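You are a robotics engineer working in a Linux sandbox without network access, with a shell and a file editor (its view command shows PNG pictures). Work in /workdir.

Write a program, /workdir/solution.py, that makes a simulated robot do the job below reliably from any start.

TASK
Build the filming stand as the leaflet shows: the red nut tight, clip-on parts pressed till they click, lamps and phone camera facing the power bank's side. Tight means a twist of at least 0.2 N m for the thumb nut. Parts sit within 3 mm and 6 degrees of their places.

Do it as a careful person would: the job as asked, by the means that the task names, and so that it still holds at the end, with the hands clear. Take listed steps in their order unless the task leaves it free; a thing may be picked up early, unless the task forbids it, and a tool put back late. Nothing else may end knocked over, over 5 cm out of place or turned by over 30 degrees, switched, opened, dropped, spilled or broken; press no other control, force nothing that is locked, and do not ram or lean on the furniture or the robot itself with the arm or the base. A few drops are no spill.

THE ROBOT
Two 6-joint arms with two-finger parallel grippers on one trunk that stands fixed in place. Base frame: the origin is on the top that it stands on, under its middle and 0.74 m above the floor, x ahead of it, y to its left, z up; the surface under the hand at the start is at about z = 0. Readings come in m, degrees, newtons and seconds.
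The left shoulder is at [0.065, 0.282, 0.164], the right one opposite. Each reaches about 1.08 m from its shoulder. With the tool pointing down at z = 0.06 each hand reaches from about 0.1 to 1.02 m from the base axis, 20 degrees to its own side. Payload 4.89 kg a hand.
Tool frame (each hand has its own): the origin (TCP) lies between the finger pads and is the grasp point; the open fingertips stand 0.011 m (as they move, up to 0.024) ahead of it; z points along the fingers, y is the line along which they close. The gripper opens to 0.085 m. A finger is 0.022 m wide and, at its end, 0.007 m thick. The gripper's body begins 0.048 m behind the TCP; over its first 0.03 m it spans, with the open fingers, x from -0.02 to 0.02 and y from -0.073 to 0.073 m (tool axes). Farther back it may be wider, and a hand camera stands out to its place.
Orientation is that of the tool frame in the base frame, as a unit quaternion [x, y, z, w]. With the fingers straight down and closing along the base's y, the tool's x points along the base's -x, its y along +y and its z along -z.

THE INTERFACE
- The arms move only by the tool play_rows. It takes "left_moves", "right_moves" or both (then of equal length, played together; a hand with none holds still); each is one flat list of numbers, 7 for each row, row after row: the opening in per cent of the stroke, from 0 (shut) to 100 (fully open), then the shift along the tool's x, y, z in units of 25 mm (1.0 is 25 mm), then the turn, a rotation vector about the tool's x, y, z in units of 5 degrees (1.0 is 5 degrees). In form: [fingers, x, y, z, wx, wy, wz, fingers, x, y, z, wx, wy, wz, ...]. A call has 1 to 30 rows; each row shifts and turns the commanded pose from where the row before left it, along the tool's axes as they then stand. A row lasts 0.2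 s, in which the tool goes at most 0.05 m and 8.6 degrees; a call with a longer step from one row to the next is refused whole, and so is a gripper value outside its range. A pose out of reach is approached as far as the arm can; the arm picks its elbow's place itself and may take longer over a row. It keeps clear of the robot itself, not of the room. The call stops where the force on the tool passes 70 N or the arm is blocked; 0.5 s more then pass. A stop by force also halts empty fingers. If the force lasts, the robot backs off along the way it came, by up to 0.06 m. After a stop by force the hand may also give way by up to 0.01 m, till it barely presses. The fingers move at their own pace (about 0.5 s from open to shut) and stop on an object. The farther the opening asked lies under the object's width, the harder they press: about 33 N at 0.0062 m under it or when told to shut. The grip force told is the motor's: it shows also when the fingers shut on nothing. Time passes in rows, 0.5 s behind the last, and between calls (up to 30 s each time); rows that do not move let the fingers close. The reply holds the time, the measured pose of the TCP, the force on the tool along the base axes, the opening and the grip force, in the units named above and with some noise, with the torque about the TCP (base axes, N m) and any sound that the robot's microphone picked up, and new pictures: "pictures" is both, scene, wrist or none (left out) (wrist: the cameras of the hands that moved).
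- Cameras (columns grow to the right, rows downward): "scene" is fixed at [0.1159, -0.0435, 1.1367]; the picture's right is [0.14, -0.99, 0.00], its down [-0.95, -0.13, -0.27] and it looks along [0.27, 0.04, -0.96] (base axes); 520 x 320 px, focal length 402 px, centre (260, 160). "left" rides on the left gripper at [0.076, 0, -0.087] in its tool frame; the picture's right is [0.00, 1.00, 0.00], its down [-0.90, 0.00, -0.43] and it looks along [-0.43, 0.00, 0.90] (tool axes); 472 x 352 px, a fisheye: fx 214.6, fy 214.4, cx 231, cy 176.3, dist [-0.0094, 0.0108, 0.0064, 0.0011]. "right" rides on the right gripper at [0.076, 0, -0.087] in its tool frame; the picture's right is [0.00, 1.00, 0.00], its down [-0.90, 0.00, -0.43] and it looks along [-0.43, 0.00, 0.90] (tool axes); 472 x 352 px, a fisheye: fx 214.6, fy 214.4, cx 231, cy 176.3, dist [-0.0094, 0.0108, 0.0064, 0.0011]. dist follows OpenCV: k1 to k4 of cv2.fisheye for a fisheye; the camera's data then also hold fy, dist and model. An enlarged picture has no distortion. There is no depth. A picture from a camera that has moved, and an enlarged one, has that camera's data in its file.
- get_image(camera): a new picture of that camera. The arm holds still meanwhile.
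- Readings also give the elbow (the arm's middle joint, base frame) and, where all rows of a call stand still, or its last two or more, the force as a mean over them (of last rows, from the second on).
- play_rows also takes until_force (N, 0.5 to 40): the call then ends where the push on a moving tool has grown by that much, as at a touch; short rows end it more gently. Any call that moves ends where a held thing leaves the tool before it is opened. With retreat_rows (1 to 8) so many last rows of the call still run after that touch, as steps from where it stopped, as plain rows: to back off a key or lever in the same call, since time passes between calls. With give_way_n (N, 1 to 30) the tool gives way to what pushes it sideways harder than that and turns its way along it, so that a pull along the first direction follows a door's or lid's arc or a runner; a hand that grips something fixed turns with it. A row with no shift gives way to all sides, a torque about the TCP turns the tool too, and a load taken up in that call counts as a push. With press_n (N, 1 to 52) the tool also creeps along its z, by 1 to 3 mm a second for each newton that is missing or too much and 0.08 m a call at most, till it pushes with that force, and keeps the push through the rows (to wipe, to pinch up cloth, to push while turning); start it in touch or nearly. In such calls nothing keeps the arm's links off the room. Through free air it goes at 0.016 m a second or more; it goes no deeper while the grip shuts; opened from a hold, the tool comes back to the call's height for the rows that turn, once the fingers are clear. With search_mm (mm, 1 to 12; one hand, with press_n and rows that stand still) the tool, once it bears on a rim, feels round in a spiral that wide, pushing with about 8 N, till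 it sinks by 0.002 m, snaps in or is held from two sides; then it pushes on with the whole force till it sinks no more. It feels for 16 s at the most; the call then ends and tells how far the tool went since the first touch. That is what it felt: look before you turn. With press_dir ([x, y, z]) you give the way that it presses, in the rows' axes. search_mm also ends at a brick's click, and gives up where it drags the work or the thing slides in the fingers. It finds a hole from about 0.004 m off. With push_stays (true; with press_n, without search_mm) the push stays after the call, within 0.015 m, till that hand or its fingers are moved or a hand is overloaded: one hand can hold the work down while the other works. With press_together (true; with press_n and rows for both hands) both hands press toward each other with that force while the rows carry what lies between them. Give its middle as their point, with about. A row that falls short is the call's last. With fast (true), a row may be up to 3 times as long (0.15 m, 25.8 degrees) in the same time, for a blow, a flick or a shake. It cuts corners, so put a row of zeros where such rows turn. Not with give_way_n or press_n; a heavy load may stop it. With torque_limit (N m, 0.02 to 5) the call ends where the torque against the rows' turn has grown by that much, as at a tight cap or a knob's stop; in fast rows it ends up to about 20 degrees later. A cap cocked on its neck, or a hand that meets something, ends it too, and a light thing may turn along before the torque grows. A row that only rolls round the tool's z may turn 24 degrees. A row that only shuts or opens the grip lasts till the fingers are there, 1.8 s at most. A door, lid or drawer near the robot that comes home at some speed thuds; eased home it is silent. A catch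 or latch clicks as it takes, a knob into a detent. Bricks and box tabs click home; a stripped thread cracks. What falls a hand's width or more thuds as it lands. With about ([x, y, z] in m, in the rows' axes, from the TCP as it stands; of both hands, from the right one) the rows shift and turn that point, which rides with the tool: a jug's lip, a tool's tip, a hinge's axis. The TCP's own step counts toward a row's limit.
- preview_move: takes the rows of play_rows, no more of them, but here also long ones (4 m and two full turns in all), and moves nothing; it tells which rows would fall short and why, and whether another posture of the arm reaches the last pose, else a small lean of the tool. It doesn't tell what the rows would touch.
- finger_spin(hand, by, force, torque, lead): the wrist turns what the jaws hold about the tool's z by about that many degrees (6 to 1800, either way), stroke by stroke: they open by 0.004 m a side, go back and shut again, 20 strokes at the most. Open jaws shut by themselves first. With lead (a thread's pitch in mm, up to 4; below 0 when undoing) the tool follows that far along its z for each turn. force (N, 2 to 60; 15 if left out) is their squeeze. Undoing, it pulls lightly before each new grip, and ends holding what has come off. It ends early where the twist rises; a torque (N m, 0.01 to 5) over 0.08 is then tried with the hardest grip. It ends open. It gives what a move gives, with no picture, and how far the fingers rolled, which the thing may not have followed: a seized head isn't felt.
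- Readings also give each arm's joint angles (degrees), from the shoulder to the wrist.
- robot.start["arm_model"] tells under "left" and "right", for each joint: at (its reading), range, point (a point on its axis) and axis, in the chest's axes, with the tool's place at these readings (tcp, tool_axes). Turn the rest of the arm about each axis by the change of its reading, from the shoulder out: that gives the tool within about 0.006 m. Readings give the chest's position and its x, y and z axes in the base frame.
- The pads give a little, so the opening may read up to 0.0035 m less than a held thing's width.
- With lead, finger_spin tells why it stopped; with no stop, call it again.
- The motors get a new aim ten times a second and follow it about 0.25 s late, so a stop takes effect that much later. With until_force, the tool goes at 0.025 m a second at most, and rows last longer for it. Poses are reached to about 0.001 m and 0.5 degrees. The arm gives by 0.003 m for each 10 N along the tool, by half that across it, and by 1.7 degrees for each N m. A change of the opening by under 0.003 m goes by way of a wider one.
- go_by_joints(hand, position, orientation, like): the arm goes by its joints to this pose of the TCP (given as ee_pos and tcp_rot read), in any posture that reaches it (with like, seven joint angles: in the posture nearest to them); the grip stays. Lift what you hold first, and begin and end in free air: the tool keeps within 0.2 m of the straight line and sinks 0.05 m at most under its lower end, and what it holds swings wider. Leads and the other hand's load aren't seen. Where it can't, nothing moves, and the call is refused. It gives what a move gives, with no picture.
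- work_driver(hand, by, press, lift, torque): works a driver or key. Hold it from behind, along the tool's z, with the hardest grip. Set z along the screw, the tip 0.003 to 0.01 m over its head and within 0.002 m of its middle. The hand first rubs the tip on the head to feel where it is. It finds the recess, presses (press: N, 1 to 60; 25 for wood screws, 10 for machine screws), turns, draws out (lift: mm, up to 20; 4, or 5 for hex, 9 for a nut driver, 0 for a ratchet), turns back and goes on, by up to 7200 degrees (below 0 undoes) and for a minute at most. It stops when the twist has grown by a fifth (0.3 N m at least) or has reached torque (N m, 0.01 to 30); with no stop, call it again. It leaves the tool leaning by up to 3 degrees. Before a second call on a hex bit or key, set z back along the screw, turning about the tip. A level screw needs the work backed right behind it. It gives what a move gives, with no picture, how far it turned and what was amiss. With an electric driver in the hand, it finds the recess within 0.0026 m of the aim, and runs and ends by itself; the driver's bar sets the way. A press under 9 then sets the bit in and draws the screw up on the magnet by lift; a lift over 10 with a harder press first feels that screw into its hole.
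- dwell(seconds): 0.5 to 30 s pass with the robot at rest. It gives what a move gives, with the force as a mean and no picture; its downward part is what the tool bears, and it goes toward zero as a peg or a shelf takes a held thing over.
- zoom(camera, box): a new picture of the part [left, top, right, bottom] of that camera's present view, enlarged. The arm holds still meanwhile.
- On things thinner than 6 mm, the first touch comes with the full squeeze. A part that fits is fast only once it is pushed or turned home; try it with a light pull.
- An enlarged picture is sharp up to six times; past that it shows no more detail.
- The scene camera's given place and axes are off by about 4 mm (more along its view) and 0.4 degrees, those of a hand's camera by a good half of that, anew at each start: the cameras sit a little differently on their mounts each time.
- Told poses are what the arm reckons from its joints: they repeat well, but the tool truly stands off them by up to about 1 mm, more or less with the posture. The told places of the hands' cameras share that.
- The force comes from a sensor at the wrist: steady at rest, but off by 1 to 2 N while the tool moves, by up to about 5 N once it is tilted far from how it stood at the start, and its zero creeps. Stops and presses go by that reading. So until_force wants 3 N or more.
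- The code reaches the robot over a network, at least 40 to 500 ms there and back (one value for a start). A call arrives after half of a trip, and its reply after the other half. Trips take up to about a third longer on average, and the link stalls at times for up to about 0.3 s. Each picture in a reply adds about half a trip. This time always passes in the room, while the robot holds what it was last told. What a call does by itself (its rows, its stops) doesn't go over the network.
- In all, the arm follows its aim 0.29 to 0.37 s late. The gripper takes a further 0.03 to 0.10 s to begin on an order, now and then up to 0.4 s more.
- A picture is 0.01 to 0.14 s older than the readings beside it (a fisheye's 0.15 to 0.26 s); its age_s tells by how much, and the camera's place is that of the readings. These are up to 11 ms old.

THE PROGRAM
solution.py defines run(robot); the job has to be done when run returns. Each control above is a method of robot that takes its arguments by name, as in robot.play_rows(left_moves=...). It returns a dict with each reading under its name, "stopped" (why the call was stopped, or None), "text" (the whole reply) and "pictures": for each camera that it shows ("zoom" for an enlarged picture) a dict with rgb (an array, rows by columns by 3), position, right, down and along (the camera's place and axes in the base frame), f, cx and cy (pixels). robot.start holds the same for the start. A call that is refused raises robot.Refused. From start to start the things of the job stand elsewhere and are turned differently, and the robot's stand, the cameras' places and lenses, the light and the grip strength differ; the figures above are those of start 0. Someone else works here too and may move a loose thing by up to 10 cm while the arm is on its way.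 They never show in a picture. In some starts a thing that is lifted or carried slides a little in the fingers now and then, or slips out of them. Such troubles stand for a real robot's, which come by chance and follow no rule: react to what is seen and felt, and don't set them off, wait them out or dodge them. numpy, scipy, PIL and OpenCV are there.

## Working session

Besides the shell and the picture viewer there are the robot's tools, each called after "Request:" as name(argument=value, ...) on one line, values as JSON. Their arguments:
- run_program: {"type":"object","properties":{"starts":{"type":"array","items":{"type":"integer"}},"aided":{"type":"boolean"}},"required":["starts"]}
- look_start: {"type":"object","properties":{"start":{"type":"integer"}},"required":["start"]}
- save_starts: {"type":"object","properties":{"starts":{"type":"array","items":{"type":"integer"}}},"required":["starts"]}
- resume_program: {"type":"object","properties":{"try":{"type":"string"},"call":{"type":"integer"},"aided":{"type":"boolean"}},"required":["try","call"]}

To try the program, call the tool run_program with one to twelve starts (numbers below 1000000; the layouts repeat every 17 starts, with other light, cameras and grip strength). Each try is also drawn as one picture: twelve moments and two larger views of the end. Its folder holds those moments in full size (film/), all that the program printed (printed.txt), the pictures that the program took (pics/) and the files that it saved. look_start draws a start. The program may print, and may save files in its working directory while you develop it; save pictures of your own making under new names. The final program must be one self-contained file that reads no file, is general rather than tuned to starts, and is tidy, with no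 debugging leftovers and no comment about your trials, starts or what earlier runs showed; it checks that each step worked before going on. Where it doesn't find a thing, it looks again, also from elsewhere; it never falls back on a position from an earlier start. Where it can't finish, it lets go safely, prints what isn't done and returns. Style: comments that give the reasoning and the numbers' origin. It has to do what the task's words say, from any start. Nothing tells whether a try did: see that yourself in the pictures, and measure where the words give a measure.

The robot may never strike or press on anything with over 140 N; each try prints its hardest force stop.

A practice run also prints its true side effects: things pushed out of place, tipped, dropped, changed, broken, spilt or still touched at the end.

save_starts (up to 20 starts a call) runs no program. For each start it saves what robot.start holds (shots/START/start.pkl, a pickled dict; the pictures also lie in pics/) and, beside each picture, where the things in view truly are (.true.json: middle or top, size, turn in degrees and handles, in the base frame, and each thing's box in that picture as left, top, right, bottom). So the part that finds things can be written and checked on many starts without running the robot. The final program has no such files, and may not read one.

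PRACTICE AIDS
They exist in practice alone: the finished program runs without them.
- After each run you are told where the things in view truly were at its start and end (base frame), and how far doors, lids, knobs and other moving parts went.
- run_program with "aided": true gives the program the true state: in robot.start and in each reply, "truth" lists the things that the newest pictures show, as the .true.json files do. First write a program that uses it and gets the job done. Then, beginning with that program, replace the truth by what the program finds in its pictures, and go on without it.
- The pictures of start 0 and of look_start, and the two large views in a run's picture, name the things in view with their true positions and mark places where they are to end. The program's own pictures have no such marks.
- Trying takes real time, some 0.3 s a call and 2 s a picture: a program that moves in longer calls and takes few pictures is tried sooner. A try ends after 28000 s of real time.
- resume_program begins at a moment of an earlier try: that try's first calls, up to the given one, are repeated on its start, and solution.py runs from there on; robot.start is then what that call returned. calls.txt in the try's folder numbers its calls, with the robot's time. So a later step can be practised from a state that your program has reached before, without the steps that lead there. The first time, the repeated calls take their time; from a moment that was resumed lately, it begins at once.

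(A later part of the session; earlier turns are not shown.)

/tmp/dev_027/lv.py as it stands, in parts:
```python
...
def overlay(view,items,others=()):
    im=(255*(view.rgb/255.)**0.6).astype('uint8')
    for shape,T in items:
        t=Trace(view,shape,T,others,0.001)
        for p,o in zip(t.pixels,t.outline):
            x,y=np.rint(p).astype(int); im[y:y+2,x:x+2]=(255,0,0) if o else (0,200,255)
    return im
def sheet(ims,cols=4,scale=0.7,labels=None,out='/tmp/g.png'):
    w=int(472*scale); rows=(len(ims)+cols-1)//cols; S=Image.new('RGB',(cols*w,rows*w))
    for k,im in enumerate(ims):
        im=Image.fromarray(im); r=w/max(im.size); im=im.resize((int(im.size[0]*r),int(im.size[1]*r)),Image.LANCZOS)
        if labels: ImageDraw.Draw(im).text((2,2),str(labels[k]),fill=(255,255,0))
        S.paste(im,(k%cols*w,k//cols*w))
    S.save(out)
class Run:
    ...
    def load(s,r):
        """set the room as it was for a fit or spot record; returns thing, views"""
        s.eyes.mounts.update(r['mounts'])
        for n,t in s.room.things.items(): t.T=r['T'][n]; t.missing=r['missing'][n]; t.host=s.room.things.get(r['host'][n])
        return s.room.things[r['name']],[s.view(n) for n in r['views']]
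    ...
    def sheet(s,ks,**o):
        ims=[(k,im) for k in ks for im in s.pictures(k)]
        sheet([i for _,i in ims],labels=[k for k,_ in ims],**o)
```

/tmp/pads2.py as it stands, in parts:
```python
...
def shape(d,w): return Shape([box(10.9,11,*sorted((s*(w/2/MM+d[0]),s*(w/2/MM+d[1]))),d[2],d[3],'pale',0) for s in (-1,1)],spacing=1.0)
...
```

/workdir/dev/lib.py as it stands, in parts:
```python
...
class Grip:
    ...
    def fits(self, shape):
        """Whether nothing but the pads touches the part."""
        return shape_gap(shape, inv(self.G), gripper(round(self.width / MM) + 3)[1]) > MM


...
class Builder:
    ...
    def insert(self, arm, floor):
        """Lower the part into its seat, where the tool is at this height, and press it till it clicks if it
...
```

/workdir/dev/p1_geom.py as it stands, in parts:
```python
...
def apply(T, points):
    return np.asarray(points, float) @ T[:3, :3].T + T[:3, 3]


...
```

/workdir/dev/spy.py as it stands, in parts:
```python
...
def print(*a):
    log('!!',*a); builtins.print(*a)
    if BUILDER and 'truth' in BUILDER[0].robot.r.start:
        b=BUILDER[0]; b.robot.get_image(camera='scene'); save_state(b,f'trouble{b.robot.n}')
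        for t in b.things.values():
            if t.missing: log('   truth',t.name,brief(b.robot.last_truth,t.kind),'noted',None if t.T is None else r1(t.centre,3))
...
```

```bash
cd /workdir; cat dev/p3_view.py
```

```text
# ----------------------------------------------------------------------------
# Pictures, and fitting a shape's edges to them
# ----------------------------------------------------------------------------

def camera_pose(picture):
    axes = np.array([picture["right"], picture["down"], picture["along"]]).T
    return pose(picture["position"], Rotation.from_matrix(axes).as_rotvec())


class View:
    """One enlarged (hence undistorted) picture with its camera."""

    def __init__(self, picture, T, screens):
        self.rgb, self.T, self.eye = picture["rgb"], T, T[:3, 3]
        self.f = picture["f"]
        self.centre = np.array([picture["cx"], picture["cy"]]) - 0.5
        self.size = np.array(self.rgb.shape[1::-1])
        # (shape, pose) pairs of the robot that may stand in the way
        self.screens, self.known = screens, {}
        # The gamma lifts the creases of the near-black parts out of the grain.
        self.soft = cv2.GaussianBlur((self.rgb.astype(np.float32) / 255) ** 0.6, (0, 0), 0.8)

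    def project(self, points):
        local = apply(inv(self.T), points)
        return local[..., :2] / np.maximum(local[..., 2:], 1e-3) * self.f + self.centre

    def inside(self, pixels, border=2):
        return ((pixels > border) & (pixels < self.size - 1 - border)).all(-1)

    def shows(self, centres, reach):
        """Whether things of this reach about these centres are at least partly in the picture."""
        depth = (centres - self.eye) @ self.T[:3, 2]
        return self.inside(self.project(centres), -0.7 * reach * self.f / np.maximum(depth, 0.05)[..., None]) & (depth > 0.03)

    def blocked(self, points, others=()):
        """Which points the robot or the other things hide."""
        return hidden(self.eye, points, self.screens + list(others), 1.0 * MM)

    def rays(self):
        """For every third pixel, the point at a depth of 1 m."""
        columns, rows = np.meshgrid(*[np.arange(1, n, 3) for n in self.size])
        return apply(self.T, np.dstack([(np.dstack([columns, rows]) - self.centre) / self.f, np.ones(rows.shape)]))

    def depths(self, things, margin):
        """For each of the rays, the depth at which it meets any of these things, grown by the margin."""
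        depths = np.full(self.rays.shape[:2], np.inf, np.float32)
        for shape, T in things:
            key = shape, T.tobytes(), margin
                near = in_line(self.eye, self.rays, shape, T, margin)
                self.known[key] = near, shape.first_hit(apply(inv(T), self.eye), apply(inv(T), self.rays[near]), -margin)[0]
            near, depth = self.known[key]
            depths[near] = np.minimum(depths[near], depth)
        return depths

    def enlarged(self, coarse):
        return np.repeat(np.repeat(np.pad(coarse, (0, 1), "edge"), 3, 0), 3, 1)[:self.size[1], :self.size[0]]

    def backdrop(self, others):
        """A picture of the depth beyond which the robot or these things hide all; 0 round its rim."""
        depths = np.minimum(self.depths(self.screens, 4 * MM), self.depths(others, 0.0))
        return np.pad(self.enlarged(depths)[1:-1, 1:-1], 1)

    def open_table(self, others=()):
        """A picture that is True where the table is seen, away from the robot and these things."""
        rays = self.rays - self.eye
        x, y, _ = (self.eye + rays * self.eye[2] / np.maximum(-rays[..., 2:], 0.05)).transpose(2, 0, 1)
        free = np.isinf(self.depths(self.screens + list(others), 4 * MM))
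        return self.enlarged(free & (x > -0.02) & (x < 0.85) & (abs(y) < 0.63))

    def creases(self):
        """For each direction, a picture of how surely (0 to 255) a sharp edge runs that way near a pixel."""
        down, right = np.gradient(self.soft, axis=(0, 1))
        steepest, maps = np.sqrt((down ** 2 + right ** 2).sum(2)), []
        sharp = np.maximum(steepest - cv2.blur(steepest, (7, 7)), 0)
        for angle in np.arange(BINS) * np.pi / BINS:
            across = np.linalg.norm(down * np.cos(angle) - right * np.sin(angle), axis=2) / (steepest + 1e-9)
            merit = cv2.GaussianBlur((sharp / (sharp + FAIR_EDGE / 2) * across ** 4).astype(np.float32), (0, 0), 1)
            maps.append(cv2.GaussianBlur(cv2.dilate(merit, np.ones((3, 3))), (0, 0), 1))
        return (255 * np.minimum(2 * np.array(maps), 1)).astype(np.uint8)

    def tints(self):
        """For each tint, a picture of how surely (0 to 255) a pixel has it.

        Exposure and colour cast change from picture to picture, so colours are
        taken relative to the pale table, the brighter half of what is seen of it."""
        rgb = cv2.GaussianBlur(self.rgb.astype(np.float32), (0, 0), 0.8)
        free = self.open_table()
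        table = (rgb[free] if free.mean() > 0.05 else rgb.reshape(-1, 3))[::7]
        table = np.median(table[table.min(1) >= np.median(table.min(1))], axis=0)
        level = np.log(rgb / (table + 1) + 0.06)
        red, green, blue = level.transpose(2, 0, 1)
        chroma = (red - blue) + 1j * (2 * green - red - blue)
        strength = np.abs(chroma)
        # Shadows reach down to 0.6 of the table's brightness, the dark parts up to 0.45.
        dim = ramp(level.max(2), -0.45, -0.72)
        tints = {name: ramp(strength, *span) * ramp(np.abs(np.angle(chroma / np.exp(1j * hue * DEG))) / DEG, 2 * wide, wide)
                 for name, (hue, wide, span) in HUES.items()}
        tints["dark"] = dim * ramp(strength, 0.38, 0.22)
        tints["ink"] = np.maximum(dim, ramp(strength, 0.15, 0.3))
        tints.update(pale=1 - tints["ink"], bright=1 - tints["dark"], glass=1 - tints["purple"])
        # Bare metal mirrors the table; only its fine edges give it away.
        slope = np.hypot(*np.gradient(self.soft.mean(2)))
        slope = ramp(slope - cv2.blur(slope, (9, 9)), 0.001, 0.005)
        slope[cv2.dilate(cv2.erode(tints["ink"], np.ones((5, 5))), np.ones((11, 11))) > 0.6] = 0
        tints["metal"] = ramp(cv2.GaussianBlur(slope, (0, 0), 0.005 * self.f / self.eye[2]), 0, 0.2)
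        return {name: (255 * value).astype(np.uint8) for name, value in tints.items()}


# Hue (degrees), its spread, and the strengths over which a colour comes to count,
# in the plane of log(R/B) and log(G^2/RB)
HUES = {"red": (-37, 12, (0.35, 0.7)), "orange": (11, 7, (0.7, 0.95)), "wood": (7, 10, (0.22, 0.38)),
        "yellow": (33, 8, (0.35, 0.65)), "green": (95, 20, (0.25, 0.5)), "blue": (188, 15, (0.12, 0.25)),
        "purple": (252, 18, (0.18, 0.36))}


def ramp(value, none, full):
    return np.clip((value - none) / (full - none), 0, 1)


def in_line(eye, points, shape, T, margin):
    """Which of the lines from the eye through the points pass near a shape."""
    to = apply(T, shape.centre) - eye
    return to @ to - (unit(points - eye) @ to) ** 2 < (shape.reach + 2 * margin) ** 2


def hidden(eye, points, things, margin):
    """Which points lie behind any of these (shape, pose) pairs, grown by the margin."""
    behind = np.zeros(len(points), bool)
    for shape, T in things:
        near = ~behind & in_line(eye, points, shape, T, margin)
        if near.any():
            behind[near] = shape.hides(apply(inv(T), eye), apply(inv(T), points[near]), -margin)
    return behind


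def sample(image, pixels):
    """Bilinear values of an image at an array of pixel places."""
    flat_pixels = np.clip(pixels.reshape(-1, 2), -10, 4000).astype(np.float32)
    count = len(flat_pixels)
    padded = np.zeros((count // 512 + 1, 512, 2), np.float32)
    padded.reshape(-1, 2)[:count] = flat_pixels
    values = cv2.remap(image, padded, None, cv2.INTER_LINEAR, borderMode=cv2.BORDER_REPLICATE)
    return values.reshape(-1, *image.shape[2:])[:count].reshape(*pixels.shape[:-1], *image.shape[2:])


class Trace:
    """A shape's visible edge points in one view, and how strong an edge the
    picture shows at each distance across them."""

    def __init__(self, view, shape, T, others, span):
        self.view = view
        local, tangent, outline = shape.edges(apply(inv(T), view.eye))
        points = apply(T, local)
        pixels = view.project(points)
        along = view.project(points + MM * tangent @ T[:3, :3].T) - pixels
        self.scale = view.f / np.linalg.norm(apply(T, shape.centre) - view.eye)  # pixels per m
        length = np.linalg.norm(along, axis=1) / (self.scale * MM)
        keep = view.inside(pixels) & (length > 0.3)
        self.framed = int(keep.sum())
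        keep[keep] = ~view.blocked(points[keep], others)
        self.local, self.points, self.pixels = local[keep], points[keep], pixels[keep]
        self.outline = outline[keep]
        along = unit(along[keep])
        self.normal = along[:, ::-1] * (1, -1)
        # Foreshortened edges and creases say less than outlines seen square on.
        self.weight = np.minimum(length[keep], 1) * np.where(self.outline, 1.0, 0.5)
        self.radius = int(np.clip(span * self.scale, 3, 90)) + 1
        across = np.arange(-self.radius - 1, self.radius + 2)[None, :, None] * self.normal[:, None]
        run = min(2.0, 0.6 * MM * self.scale)
        profile = sum(sample(view.soft, (self.pixels + k * run * along)[:, None] + across)
                      for k in (-1, 0, 1)) / 3
        self.slope = np.linalg.norm(profile[:, 2:] - profile[:, :-2], axis=2) / 2

    def pull(self, motions):
        """Pixels across each edge for a unit of each motion (6-vectors: shift, turn about the origin)."""
        columns = [self.view.project(self.points + 1e-4 * (m[:3] + np.cross(m[3:], self.points))) - self.pixels
                   for m in motions]
        return np.stack([(c * self.normal).sum(1) / 1e-4 for c in columns], axis=1)

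    def merit(self):
        """0 to 1 at each distance: a clear edge counts no more than a fair one, and
        only near the crest of its slope, so that a soft shadow counts little."""
        floor = np.median(self.slope, axis=1, keepdims=True) if self.radius > 8 else 0.0
        crest = cv2.dilate(self.slope, np.ones((1, 5), np.uint8))
        rise = np.maximum(self.slope - floor, 0)
        return rise / (rise + FAIR_EDGE) * (self.slope / (crest + 1e-9)) ** 2

    def nearest(self, width):
        """The distance to the most likely edge about each point, and its merit."""
        s = self.slope
        crest = np.zeros(s.shape, bool)
        crest[:, 1:-1] = (s[:, 1:-1] >= s[:, :-2]) & (s[:, 1:-1] > s[:, 2:])
        offsets = np.arange(-self.radius, self.radius + 1)
        k = np.clip((crest * np.sqrt(s) * np.exp(-0.5 * (offsets / width) ** 2)).argmax(1), 1, len(offsets) - 2)
        rows = np.arange(len(s))
        a, b, c = s[rows, k - 1], s[rows, k], s[rows, k + 1]
        shift = np.clip(0.5 * (a - c) / np.minimum(a - 2 * b + c, -1e-9), -0.5, 0.5)
        return offsets[k] + shift, crest[rows, k] * b ** 2 / (b ** 2 + FAIR_EDGE ** 2)


# The grain's slope is about 0.004 of full scale a pixel, a faint crease's 0.015.
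FAIR_EDGE = 0.012


def freedoms(axes, **spans):
    """Motions along (x, y, z) and about (rx, ry, rz) the axes of a pose, each
    with how far it is searched."""
    motions = []
    for name in spans:
        axis = axes[:3, "xyz".index(name[-1])]
        motions.append([*axis, 0, 0, 0] if len(name) == 1 else [*np.cross(axes[:3, 3], axis), *axis])
    return np.array(motions), np.array(list(spans.values()), float)


def nudge(T, motion, pivot):
    """T after a motion, taken as a true turn about the pivot."""
    shift = motion[:3] + np.cross(motion[3:], pivot)
    return pose(pivot + shift, motion[3:]) @ pose(-pivot) @ T


class Fit:
    """The pose at which a shape's edges lie on those of the pictures.

    The first three freedoms are searched on a grid, then all are refined by
    robust least squares. score is the share of the outline that lies on an edge;
    support the same for just those edges that fix the first or else the second
    freedom (a bar that is off lengthwise still has its long edges right); seen
    the share of the shape's edge points that were in plain view."""

    def __init__(self, shape, T, views, free, others=(), searched=3):
        self.shape, self.T, self.views, self.others = shape, T, views, others
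        self.motions, self.spans = free
        self.gone = np.zeros(len(self.spans))
        corners = apply(T, list(itertools.product(*zip(shape.low, shape.high))))
        # How far a unit of each motion moves the shape's farthest corner
        self.lever = np.array([np.linalg.norm(m[:3] + np.cross(m[3:], corners), axis=1).max()
                               for m in self.motions])
        self.score = self.support = self.seen = 0.0
        self.traces = []
        spans = self.spans[:searched]
        while (spans * self.lever[:searched]).max(initial=0) > 1.2 * MM:
            spans = self._search(spans)
        for width in (1.2, 0.8, 0.5, 0.4):
            self._refine(width * MM)

    def _trace(self, span):
        traces = [Trace(view, self.shape, self.T, self.others, span) for view in self.views]
        self.traces = [t for t in traces if len(t.points) > 5]
        return self.traces

    def _step(self, amounts):
        self.gone += amounts
        self.T = nudge(self.T, amounts @ self.motions, apply(self.T, self.shape.centre))

    def _search(self, spans):
        count = len(spans)
        lengths = spans * self.lever[:count]
        cell = max(lengths.max() / 7, 0.4 * MM)
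        axes = [np.linspace(-s, s, 2 * int(np.ceil(n / cell)) + 1) for s, n in zip(spans, lengths)]
        grid = np.stack(np.meshgrid(*axes), -1).reshape(-1, count)
        total = -0.02 * (((grid + self.gone[:count]) / self.spans[:count]) ** 2).mean(1)
        traces = self._trace(np.linalg.norm(lengths))
        for trace in traces:
            blur = max(0.6 * cell * trace.scale, 0.7)
            merit = cv2.dilate(trace.merit(), np.ones((1, 2 * int(blur * 0.7) + 1), np.uint8))
            merit = cv2.GaussianBlur(merit, (2 * int(2 * blur) + 1, 1), 0.6 * blur)
            rows = np.arange(0, len(merit), len(merit) // 250 + 1)
            at = np.rint(grid @ trace.pull(self.motions[:count])[rows].T).astype(int) + trace.radius
            hits = merit[rows, np.clip(at, 0, 2 * trace.radius)]
            total += hits @ trace.weight[rows] / trace.weight[rows].sum() / len(traces)
        self._step(np.pad(grid[total.argmax()], (0, len(self.spans) - count)))
        return np.minimum(spans, 2.0 * cell / self.lever[:count])

    def _refine(self, width):
        # The spans serve as a weak prior, which holds what the pictures can't tell.
        stiff = np.diag(1 / self.spans ** 2)
        rows, gaps, weights, widths = [], [], [], []
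        for trace in self._trace(3 * width):
            tolerance = max(width * trace.scale, 0.9)
            trace.gap, trace.sure = trace.nearest(tolerance)
            rows.append(trace.pull(self.motions) / trace.scale)
            gaps.append(trace.gap / trace.scale)
            weights.append(trace.sure * trace.weight)
            widths.append(np.full(len(trace.gap), tolerance / trace.scale))
        if not rows:
            self.score = self.support = self.seen = 0.0
            return
        J, gap, weight, width = (np.concatenate(c) for c in (rows, gaps, weights, widths))
        step = np.zeros(len(self.spans))
        for _ in range(4):
            # Neighbouring points share their errors, so each counts as good to 3 widths only.
            w = weight / (1 + ((gap - J @ step) / width) ** 2) ** 2 / (3 * width) ** 2
            normal = J.T @ (w[:, None] * J) + stiff
            step = np.linalg.solve(normal, J.T @ (w * gap) - stiff @ self.gone)
        self._step(step)
        self.doubt = np.sqrt(np.diag(np.linalg.inv(normal)))
        full = np.concatenate([t.weight for t in self.traces])
        on_edge = weight * np.exp(-0.5 * ((gap - J @ step) / width) ** 2)
        self.score = float(on_edge.sum() / full.sum())
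        self.support = float((on_edge @ J[:, :2] ** 2 / (full @ J[:, :2] ** 2)).min())
        self.seen = max(len(t.points) / len(self.shape.edges(apply(inv(self.T), t.view.eye))[0])
                        for t in self.traces)
```

```bash
cd /workdir; export OMP_NUM_THREADS=1 OPENBLAS_NUM_THREADS=1; cat > /tmp/a.py <<'E'
import sys; sys.path.insert(0,'/workdir/dev')
from lv import *
R=Run('028_start87')
ims=[];lab=[]
for k in (43,44):
    r=R.fits[k]; th,views=R.load(r)
    t=[t for t in R.views[r['views'][0]]['truth'] if 'wind' in t['name']]
    ax=r['axes']
    print(k,'tool',np.round(ax[:3,3],4),np.round(ax[:3,2],2),'before',np.round(apply(r['before'],th.shape.centre),4),[(x['centre'],x.get('tilt'),x['foot_top_z']) for x in t][:1])
    for v in views:
        ims+= [overlay(v,[]),overlay(v,[(th.shape,r['before'])]),overlay(v,[(th.shape,r['after'])])]; lab+=[k]*3
sheet(ims,3,0.9,lab)
E
timeout 100 python3 /tmp/a.py; grep -n 'held' runs/028_*/log.txt | cut -c10-150 | head -80
```

```text
43 tool [0.3265 0.0076 0.267 ] [-0. -0. -1.] before [0.3262 0.008  0.2562] [([0.327, 0.008, 0.289], 1, [0.269, 0.31])]
44 tool [0.3463 0.0502 0.2665] [-0.01  0.   -1.  ] before [0.3459 0.0507 0.2557] [([0.347, 0.05, 0.289], 2, [0.268, 0.31])]
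start85/log.txt:5:  look1 power bank held: True [-0.0, -0.1, -0.9] [-0.0, 0.1, -0.0] score 0.90 sup 0.80 seen 0.76 fit 1/10
start85/log.txt:13:  look6 column held: True [0.2, 0.0, 0.0] [-0.0, 0.1, 0.0] score 0.69 sup 0.59 seen 0.76 fit 2/11
start85/log.txt:24:  look11 bar held: True [-0.2, 0.0, -0.0] [-0.0, -0.1, -0.0] score 0.86 sup 0.89 seen 0.45 fit 1/10
start85/log.txt:34:   #224 t334 r  p[234.4, -37.4, 137.3] F[0.2, -0.8, -0.1] M[0.11, 0.01, 0.04] w0.0 stopped in row 9: the held thing left t
start85/log.txt:41:  look18 nut held: True [-0.1, 0.0, 0.1] [0.0, -0.0, 0.0] score 0.81 sup 0.80 seen 0.72 fit 2/10
start85/log.txt:54:  look23 cradle held: True [-0.2, 0.0, -0.7] [-0.0, -0.0, -0.0] score 0.85 sup 0.91 seen 0.85 fit 2/10
start85/log.txt:63:  look28 microphone held: True [0.2, 0.0, -0.4] [0.0, 0.1, 0.0] score 0.73 sup 0.71 seen 0.61 fit 2/11
start85/log.txt:74:  look33 left lamp held: True [0.1, -0.0, -0.4] [0.0, -0.0, -0.0] score 0.82 sup 0.79 seen 0.63 fit 1/10
start85/log.txt:83:  look38 right lamp held: True [-0.2, 0.1, 0.3] [0.0, 0.0, 0.0] score 0.75 sup 0.70 seen 0.80 fit 2/10
start85/log.txt:92:  look43 windshield held: True [-0.1, -0.0, -0.5] [-0.0, -0.0, 0.0] score 0.89 sup 0.88 seen 0.56 fit 2/10
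start86/log.txt:5:  look1 power bank held: True [0.0, 0.0, -0.6] [-0.0, 0.0, -0.0] score 0.91 sup 0.82 seen 0.76 fit 2/10
start86/log.txt:13:  look6 column held: True [0.0, -0.0, -0.4] [0.0, -0.0, 0.0] score 0.78 sup 0.73 seen 0.76 fit 2/10
start86/log.txt:23:  look11 bar held: True [-0.1, 0.0, 0.2] [-0.0, -0.1, -0.0] score 0.81 sup 0.83 seen 0.42 fit 1/10
start86/log.txt:33:  look17 nut held: True [-0.0, 0.1, 0.1] [0.0, -0.0, 0.0] score 0.81 sup 0.79 seen 0.72 fit 2/10
start86/log.txt:46:  look22 cradle held: True [0.0, 0.1, -0.8] [-0.0, -0.0, 0.0] score 0.78 sup 0.76 seen 0.85 fit 2/10
start86/log.txt:55:  look27 microphone held: True [0.1, 0.1, -0.6] [-0.0, -0.1, 0.0] score 0.80 sup 0.82 seen 0.62 fit 1/10
start86/log.txt:64:  look32 left lamp held: True [0.5, -0.0, 0.2] [-0.0, 0.0, 0.0] score 0.65 sup 0.63 seen 0.81 fit 2/11
start86/log.txt:80:  look41 right lamp held: True [0.2, -0.0, -0.3] [-0.0, -0.0, -0.0] score 0.82 sup 0.83 seen 0.89 fit 2/10
start86/log.txt:100:  look46 windshield held: True [-0.1, 0.0, -0.5] [-0.0, -0.0, 0.0] score 0.91 sup 0.88 seen 0.56 fit 2/10
start87/log.txt:4:  look1 power bank held: True [0.2, 0.0, -0.4] [0.0, 0.0, 0.0] score 0.86 sup 0.71 seen 0.77 fit 1/10
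start87/log.txt:12:   #107 t182 l  p[537.2, 241.5, 152.4] F[0.4, 0.3, 2.8] M[-0.08, 0.06, -0.01] w0.0 stopped in row 8: the held thing left t
start87/log.txt:19:  look7 column held: True [0.0, 0.0, -0.1] [-0.0, 0.1, 0.0] score 0.67 sup 0.70 seen 0.79 fit 2/11
start87/log.txt:29:  look12 bar held: True [-0.2, 0.1, -0.1] [-0.0, -0.0, -0.0] score 0.83 sup 0.84 seen 0.44 fit 3/10
start87/log.txt:38:  look18 nut held: True [-0.1, 0.0, -0.9] [0.0, -0.0, 0.0] score 0.80 sup 0.78 seen 0.77 fit 2/10
start87/log.txt:56:  look23 cradle held: True [-0.1, -0.1, -1.2] [0.0, -0.0, 0.0] score 0.74 sup 0.72 seen 0.82 fit 2/10
start87/log.txt:68:  look28 microphone held: True [-0.1, 0.0, -0.5] [-0.0, -0.0, -0.0] score 0.78 sup 0.71 seen 0.69 fit 2/10
start87/log.txt:78:  look33 left lamp held: True [-0.1, 0.0, -0.6] [0.0, 0.0, 0.0] score 0.71 sup 0.70 seen 0.80 fit 2/11
start87/log.txt:87:  look38 right lamp held: True [-0.1, -0.0, -0.6] [0.0, -0.0, -0.0] score 0.72 sup 0.70 seen 0.81 fit 2/11
start87/log.txt:98:  look43 windshield held: False [0.0, 0.0, 0.0] [0.0, 0.0, 0.0] score 0.35 sup 0.34 seen 0.23 fit 10/16
start87/log.txt:99:  look44 windshield held: True [-26.1, -0.0, -12.0] [-0.0, -44.0, 0.0] score 0.46 sup 0.57 seen 0.39 fit 15/16
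start88/log.txt:5:   #59 t101 r  p[255.2, 191.1, 92.2] F[-0.2, 0.0, -0.1] M[0.02, -0.01, 0.0] w0.0 stopped in row 14: the held thing left the
start88/log.txt:13:  look2 power bank held: True [0.8, 0.0, -0.4] [0.0, -0.0, -0.0] score 0.92 sup 0.91 seen 0.45 fit 2/10
start88/log.txt:16:  look3 power bank held: True [0.3, -0.0, 0.2] [0.0, -0.0, 0.0] score 0.92 sup 0.91 seen 0.45 fit 2/10
start88/log.txt:19:  look4 power bank held: True [-0.3, 0.2, 0.1] [0.0, -0.0, -0.0] score 0.95 sup 0.96 seen 0.64 fit 2/10
start88/log.txt:27:  look9 column held: True [-0.0, 0.1, -0.4] [0.0, 0.0, -0.0] score 0.79 sup 0.74 seen 0.78 fit 2/10
start88/log.txt:36:  look14 bar held: True [0.0, 0.1, 0.4] [-0.0, -0.1, -0.0] score 0.84 sup 0.84 seen 0.39 fit 2/10
start88/log.txt:46:  look20 nut held: True [-0.1, -0.0, -0.2] [0.0, 0.0, 0.0] score 0.81 sup 0.79 seen 0.73 fit 2/10
start88/log.txt:60:  look25 cradle held: True [0.1, 0.0, -0.1] [0.0, 0.0, -0.0] score 0.84 sup 0.86 seen 0.63 fit 2/10
start88/log.txt:70:  look30 microphone held: True [0.2, -0.0, -0.8] [0.0, -0.0, -0.0] score 0.74 sup 0.74 seen 0.62 fit 1/10
start88/log.txt:79:  look35 left lamp held: True [0.1, 0.1, -0.5] [-0.0, 0.0, 0.0] score 0.76 sup 0.78 seen 0.80 fit 2/10
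start88/log.txt:88:  look40 right lamp held: True [-0.1, 0.0, -0.4] [0.0, -0.0, -0.0] score 0.74 sup 0.73 seen 0.80 fit 2/10
start88/log.txt:97:  look45 windshield held: True [-0.0, -0.0, -0.7] [0.0, -0.0, -0.0] score 0.93 sup 0.91 seen 0.57 fit 2/10
start89/log.txt:4:  look1 power bank held: True [0.1, 0.1, -0.3] [0.0, -0.0, -0.0] score 0.90 sup 0.84 seen 0.76 fit 2/10
start89/log.txt:12:  look6 column held: True [0.1, 0.1, 0.2] [0.0, 0.0, 0.0] score 0.77 sup 0.68 seen 0.78 fit 2/10
start89/log.txt:21:  look11 bar held: True [-0.3, -0.1, 0.2] [0.0, 0.0, 0.0] score 0.83 sup 0.85 seen 0.42 fit 2/10
start89/log.txt:31:  look17 nut held: True [-0.1, -0.0, -0.3] [-0.0, 0.0, -0.0] score 0.78 sup 0.75 seen 0.77 fit 2/10
start89/log.txt:55:  look22 cradle held: True [0.2, -0.0, -0.3] [-0.0, 0.0, 0.0] score 0.80 sup 0.85 seen 0.76 fit 2/10
start89/log.txt:67:  look27 microphone held: True [0.2, -0.0, -0.6] [-0.0, -0.0, -0.0] score 0.79 sup 0.81 seen 0.62 fit 1/10
start89/log.txt:81:  look33 left lamp held: True [0.2, 0.0, 0.1] [0.0, -0.1, 0.0] score 0.75 sup 0.73 seen 0.90 fit 2/10
start89/log.txt:91:  look38 right lamp held: True [0.1, 0.0, 0.0] [0.0, -0.0, 0.0] score 0.85 sup 0.86 seen 0.90 fit 2/10
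start89/log.txt:100:  look43 windshield held: True [0.0, 0.0, -0.5] [-0.0, 0.0, -0.0] score 0.96 sup 0.94 seen 0.55 fit 2/10
start90/log.txt:5:  look1 power bank held: True [0.2, -0.1, -0.4] [0.0, -0.1, 0.0] score 0.89 sup 0.76 seen 0.75 fit 3/10
start90/log.txt:7:  look3 power bank held: True [0.1, 0.0, -0.2] [-0.0, -0.0, -0.0] score 0.92 sup 0.82 seen 0.75 fit 2/10
start90/log.txt:9:  look5 power bank held: True [0.1, -0.0, -0.0] [0.0, 0.0, 0.0] score 0.91 sup 0.78 seen 0.75 fit 1/10
start90/log.txt:11:  look7 power bank held: True [-0.1, -0.0, 0.2] [-0.0, -0.0, -0.0] score 0.90 sup 0.78 seen 0.75 fit 3/10
start90/log.txt:17:  look9 power bank held: True [0.1, 0.1, -0.1] [-0.0, 0.0, 0.0] score 0.91 sup 0.77 seen 0.75 fit 2/10
start90/log.txt:26:  look15 column held: True [-0.1, 0.0, -1.1] [0.0, -0.1, 0.0] score 0.75 sup 0.72 seen 0.76 fit 2/10
start90/log.txt:35:  look20 nut held: True [-0.2, 0.1, 0.9] [0.0, 0.0, -0.0] score 0.76 sup 0.72 seen 0.73 fit 3/10
start90/log.txt:41:  look22 bar held: True [0.2, 0.6, -1.1] [-0.0, 0.0, 0.0] score 0.63 sup 0.45 seen 0.45 fit 2/16
start90/log.txt:51:  look28 nut held: True [-0.2, 0.1, 2.6] [-0.0, 0.0, -0.0] score 0.78 sup 0.74 seen 0.73 fit 3/10
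start90/log.txt:53:   #407 t793 r  p[313.4, 2.5, 200.2] F[-0.4, 0.1, 0.3] M[-0.01, -0.02, -0.02] w0.0 stopped in row 4: the held thing left t
start90/log.txt:72:  look34 cradle held: True [0.2, 0.1, -0.8] [0.0, -0.0, 0.0] score 0.82 sup 0.81 seen 0.85 fit 2/10
start90/log.txt:81:  look39 microphone held: True [0.1, 0.0, 12.3] [0.0, 0.0, -0.0] score 0.63 sup 0.69 seen 0.76 fit 4/11
start90/log.txt:91:  look44 left lamp held: True [2.1, 0.0, 12.4] [-0.0, 3.2, 0.0] score 0.80 sup 0.78 seen 0.74 fit 10/11
start90/log.txt:100:  look49 right lamp held: True [-0.2, 0.0, -0.2] [0.0, -0.1, -0.0] score 0.83 sup 0.86 seen 0.90 fit 2/10
start90/log.txt:109:  look54 windshield held: True [-0.2, 0.0, 0.7] [-0.0, -0.0, -0.0] score 0.93 sup 0.92 seen 0.52 fit 3/10
start92/log.txt:4:  look1 power bank held: True [0.1, -0.1, -0.3] [-0.0, 0.1, -0.0] score 0.91 sup 0.80 seen 0.76 fit 1/10
start92/log.txt:14:  look7 column held: True [0.2, 0.1, -0.1] [0.0, 0.1, -0.0] score 0.67 sup 0.73 seen 0.78 fit 2/11
start92/log.txt:24:  look12 bar held: True [-0.3, -0.0, 0.2] [0.0, -0.1, -0.0] score 0.90 sup 0.87 seen 0.47 fit 1/10
start92/log.txt:34:  look18 nut held: True [-0.0, 0.0, 0.1] [-0.0, -0.0, 0.0] score 0.83 sup 0.82 seen 0.72 fit 2/10
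start92/log.txt:47:  look23 cradle held: True [-0.0, 0.1, 13.3] [0.0, 0.0, 0.0] score 0.81 sup 0.89 seen 0.84 fit 5/10
start92/log.txt:56:  look28 microphone held: True [0.3, -0.0, -0.8] [-0.0, 0.0, 0.0] score 0.66 sup 0.67 seen 0.42 fit 2/11
start92/log.txt:68:  look33 left lamp held: True [-0.0, -0.1, -0.6] [0.0, 0.1, 0.0] score 0.78 sup 0.69 seen 0.75 fit 2/10
start92/log.txt:81:  look38 right lamp held: True [-0.1, 0.0, -0.6] [0.0, 0.0, 0.0] score 0.77 sup 0.75 seen 0.81 fit 2/10
start92/log.txt:90:  look43 windshield held: True [-0.2, 0.0, -0.3] [0.0, -0.0, 0.0] score 0.80 sup 0.66 seen 0.60 fit 2/10
```

View /tmp/g.png

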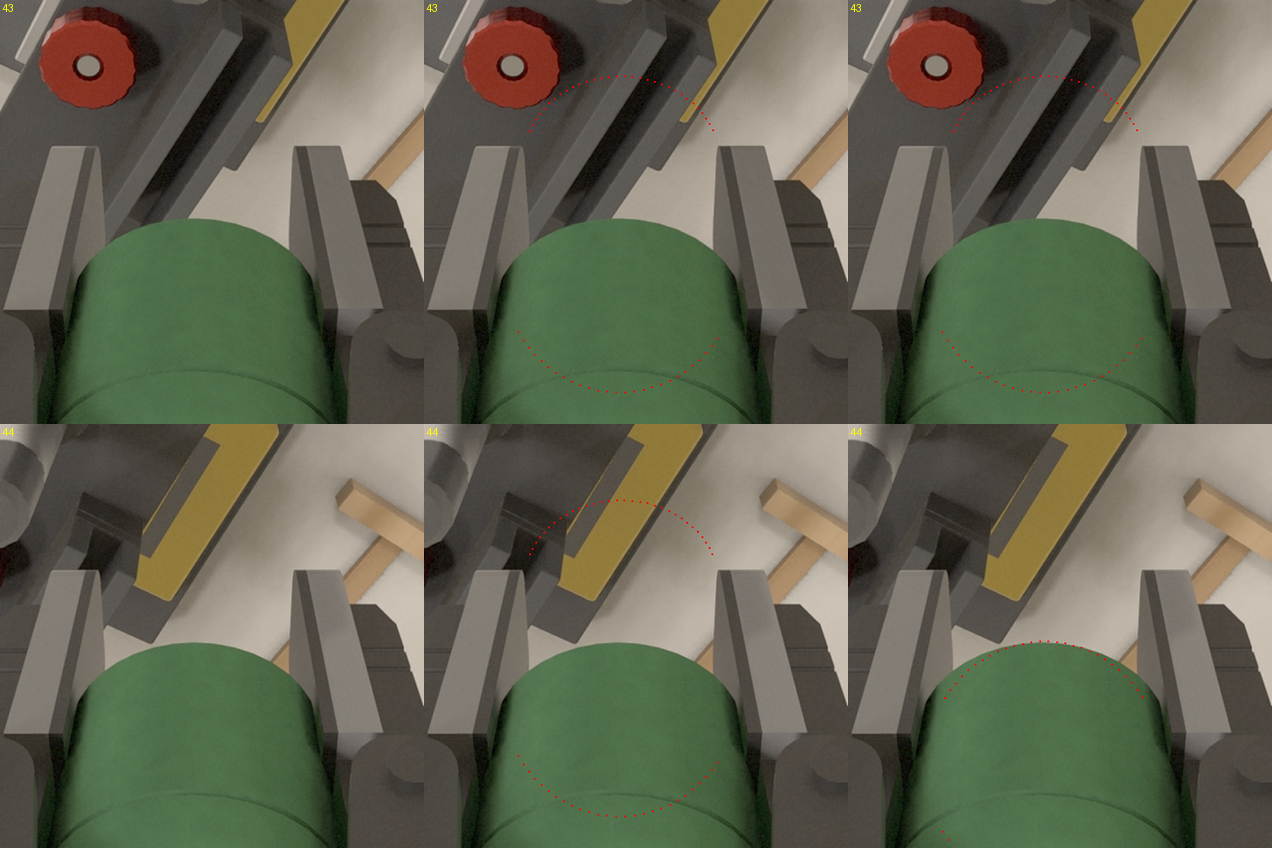

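```bash
cd /workdir; export OMP_NUM_THREADS=1 OPENBLAS_NUM_THREADS=1; cat > /tmp/a.py <<'E'
import sys; sys.path.insert(0,'/workdir/dev')
from lv import *
R=Run('028_start87')
for m in R.of('move'):
    if 572<=m['n']<=612: print(m['n'],round(m['t'],1),m['hand'],np.round(np.array(m['pos'])*1000).tolist(),np.round(Rotation.from_quat(m['rot']).as_matrix()[:,2],2).tolist(),np.round(m['F'],1).tolist(),round(m['w']*1000,1),len(m['rows'])//7,m['stopped'],m['heard'])
E
timeout 100 python3 /tmp/a.py | cut -c1-200; sed -n 570,600p runs/028_start87/calls.txt | cut -c1-120
```

```text
572 1063.9 left [168.0, -229.0, 72.0] [0.0, -0.01, -1.0] [-0.1, 0.7, 0.8] 44.4 4 None None
573 1066.8 left [167.0, -230.0, 32.0] [0.0, 0.0, -1.0] [-0.3, 0.3, 1.1] 44.4 3 None None
574 1067.8 left [167.0, -230.0, 32.0] [0.0, 0.0, -1.0] [-0.4, 0.1, 1.1] 44.4 1 None None
575 1069.7 left [167.0, -230.0, 32.0] [-0.0, 0.01, -1.0] [-0.0, 0.4, 0.8] 31.5 1 None None
576 1070.8 left [167.0, -230.0, 32.0] [-0.0, 0.01, -1.0] [0.2, 0.4, 0.7] 31.5 1 None None
577 1073.2 left [167.0, -230.0, 62.0] [-0.0, 0.01, -1.0] [0.2, 0.6, 0.7] 31.5 8 None None
578 1074.3 left [167.0, -230.0, 62.0] [-0.0, 0.01, -1.0] [0.1, 0.5, 0.7] 31.5 1 None None
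580 1081.8 left [322.0, -2.0, 261.0] [-0.0, 0.0, -1.0] [0.1, 0.8, 0.3] 30.4 30 None None
581 1083.5 left [325.0, 8.0, 266.0] [-0.0, -0.0, -1.0] [0.2, 0.1, 0.3] 30.4 4 None None
582 1084.5 left [325.0, 8.0, 266.0] [-0.0, -0.0, -1.0] [0.0, 0.0, 0.4] 30.4 1 None None
583 1086.0 left [326.0, 8.0, 267.0] [-0.0, -0.0, -1.0] [0.1, 0.4, 0.6] 30.4 3 None None
586 1089.8 left [346.0, 50.0, 266.0] [-0.0, -0.0, -1.0] [-0.1, 0.4, 0.5] 30.4 9 None None
587 1090.9 left [346.0, 50.0, 266.0] [-0.0, -0.0, -1.0] [-0.2, 0.1, 0.6] 30.4 1 None None
588 1092.4 left [346.0, 50.0, 266.0] [-0.01, 0.0, -1.0] [0.2, 0.2, 0.5] 30.4 3 None None
592 1096.5 left [310.0, 31.0, 267.0] [-0.38, 0.59, -0.71] [-0.2, -0.1, -1.1] 30.4 7 None None
593 1097.5 left [310.0, 31.0, 267.0] [-0.38, 0.59, -0.71] [-0.2, -0.1, -1.0] 30.4 1 None None
594 1101.0 left [309.0, 32.0, 246.0] [-0.38, 0.59, -0.72] [-0.0, -0.6, -1.2] 30.4 13 None None
595 1102.1 left [309.0, 32.0, 246.0] [-0.38, 0.59, -0.72] [-0.1, -0.8, -1.0] 30.4 1 None None
596 1103.3 left [309.0, 32.0, 247.0] [-0.38, 0.59, -0.72] [0.1, -0.2, -1.3] 30.4 2 None None
597 1105.0 left [310.0, 32.0, 247.0] [-0.38, 0.59, -0.72] [-0.1, 0.2, -1.6] 30.4 4 None None
598 1106.7 left [309.0, 32.0, 246.0] [-0.38, 0.59, -0.72] [-0.1, -0.6, -1.3] 30.4 4 None None
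599 1108.2 left [309.0, 32.0, 246.0] [-0.38, 0.59, -0.72] [-0.0, -0.7, -1.4] 30.4 3 None None
600 1112.6 left [309.0, 32.0, 240.0] [-0.38, 0.59, -0.72] [-0.7, -0.6, -0.6] 30.4 18 None None
601 1113.7 left [309.0, 32.0, 240.0] [-0.38, 0.59, -0.72] [-0.7, -0.8, -0.7] 30.4 1 None None
602 1118.2 left [309.0, 32.0, 234.0] [-0.38, 0.59, -0.72] [-0.2, -0.1, -1.2] 30.4 18 None None
603 1119.2 left [309.0, 32.0, 234.0] [-0.38, 0.59, -0.72] [-0.2, -0.2, -1.0] 30.4 1 None None
604 1123.7 left [309.0, 32.0, 227.0] [-0.38, 0.59, -0.72] [0.0, -0.8, -0.6] 30.4 18 None None
605 1124.8 left [309.0, 32.0, 227.0] [-0.38, 0.59, -0.72] [0.3, -0.2, -1.4] 30.4 1 None None
606 1129.2 left [309.0, 32.0, 221.0] [-0.38, 0.59, -0.72] [-0.2, 0.0, -1.0] 30.4 18 None None
607 1130.3 left [309.0, 32.0, 221.0] [-0.38, 0.59, -0.72] [-0.1, -0.1, -0.9] 30.4 1 None None
608 1132.4 left [309.0, 32.0, 220.0] [-0.38, 0.59, -0.72] [-0.0, -0.5, -1.3] 30.4 6 None None
609 1134.1 left [309.0, 32.0, 220.0] [-0.38, 0.59, -0.72] [-0.1, -0.4, -1.2] 30.4 4 None None
610 1135.7 left [309.0, 32.0, 219.0] [-0.38, 0.59, -0.72] [-0.3, -0.6, -1.2] 30.4 4 None None
611 1137.4 left [309.0, 32.0, 219.0] [-0.38, 0.59, -0.72] [-0.2, -0.7, -0.9] 30.4 4 None None
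612 1139.1 left [309.0, 32.0, 217.0] [-0.38, 0.59, -0.72] [0.0, -0.6, -1.2] 30.4 4 None None
570 1061.2 s play_rows
571 1062.3 s play_rows
572 1063.9 s play_rows
573 1066.8 s play_rows
574 1067.8 s play_rows
575 1069.7 s play_rows
576 1070.8 s play_rows
577 1073.2 s play_rows
578 1074.3 s play_rows
579 1074.9 s preview_move
580 1081.8 s play_rows
581 1083.5 s play_rows
582 1084.5 s play_rows
583 1086.0 s play_rows
584 1086.3 s zoom
585 1087.1 s preview_move
586 1089.8 s play_rows
587 1090.9 s play_rows
588 1092.4 s play_rows
589 1092.6 s zoom
590 1093.4 s zoom
591 1093.8 s zoom
592 1096.5 s play_rows
593 1097.5 s play_rows
594 1101.0 s play_rows
595 1102.1 s play_rows
596 1103.3 s play_rows
597 1105.0 s play_rows
598 1106.7 s play_rows
599 1108.2 s play_rows
600 1112.6 s play_rows
```

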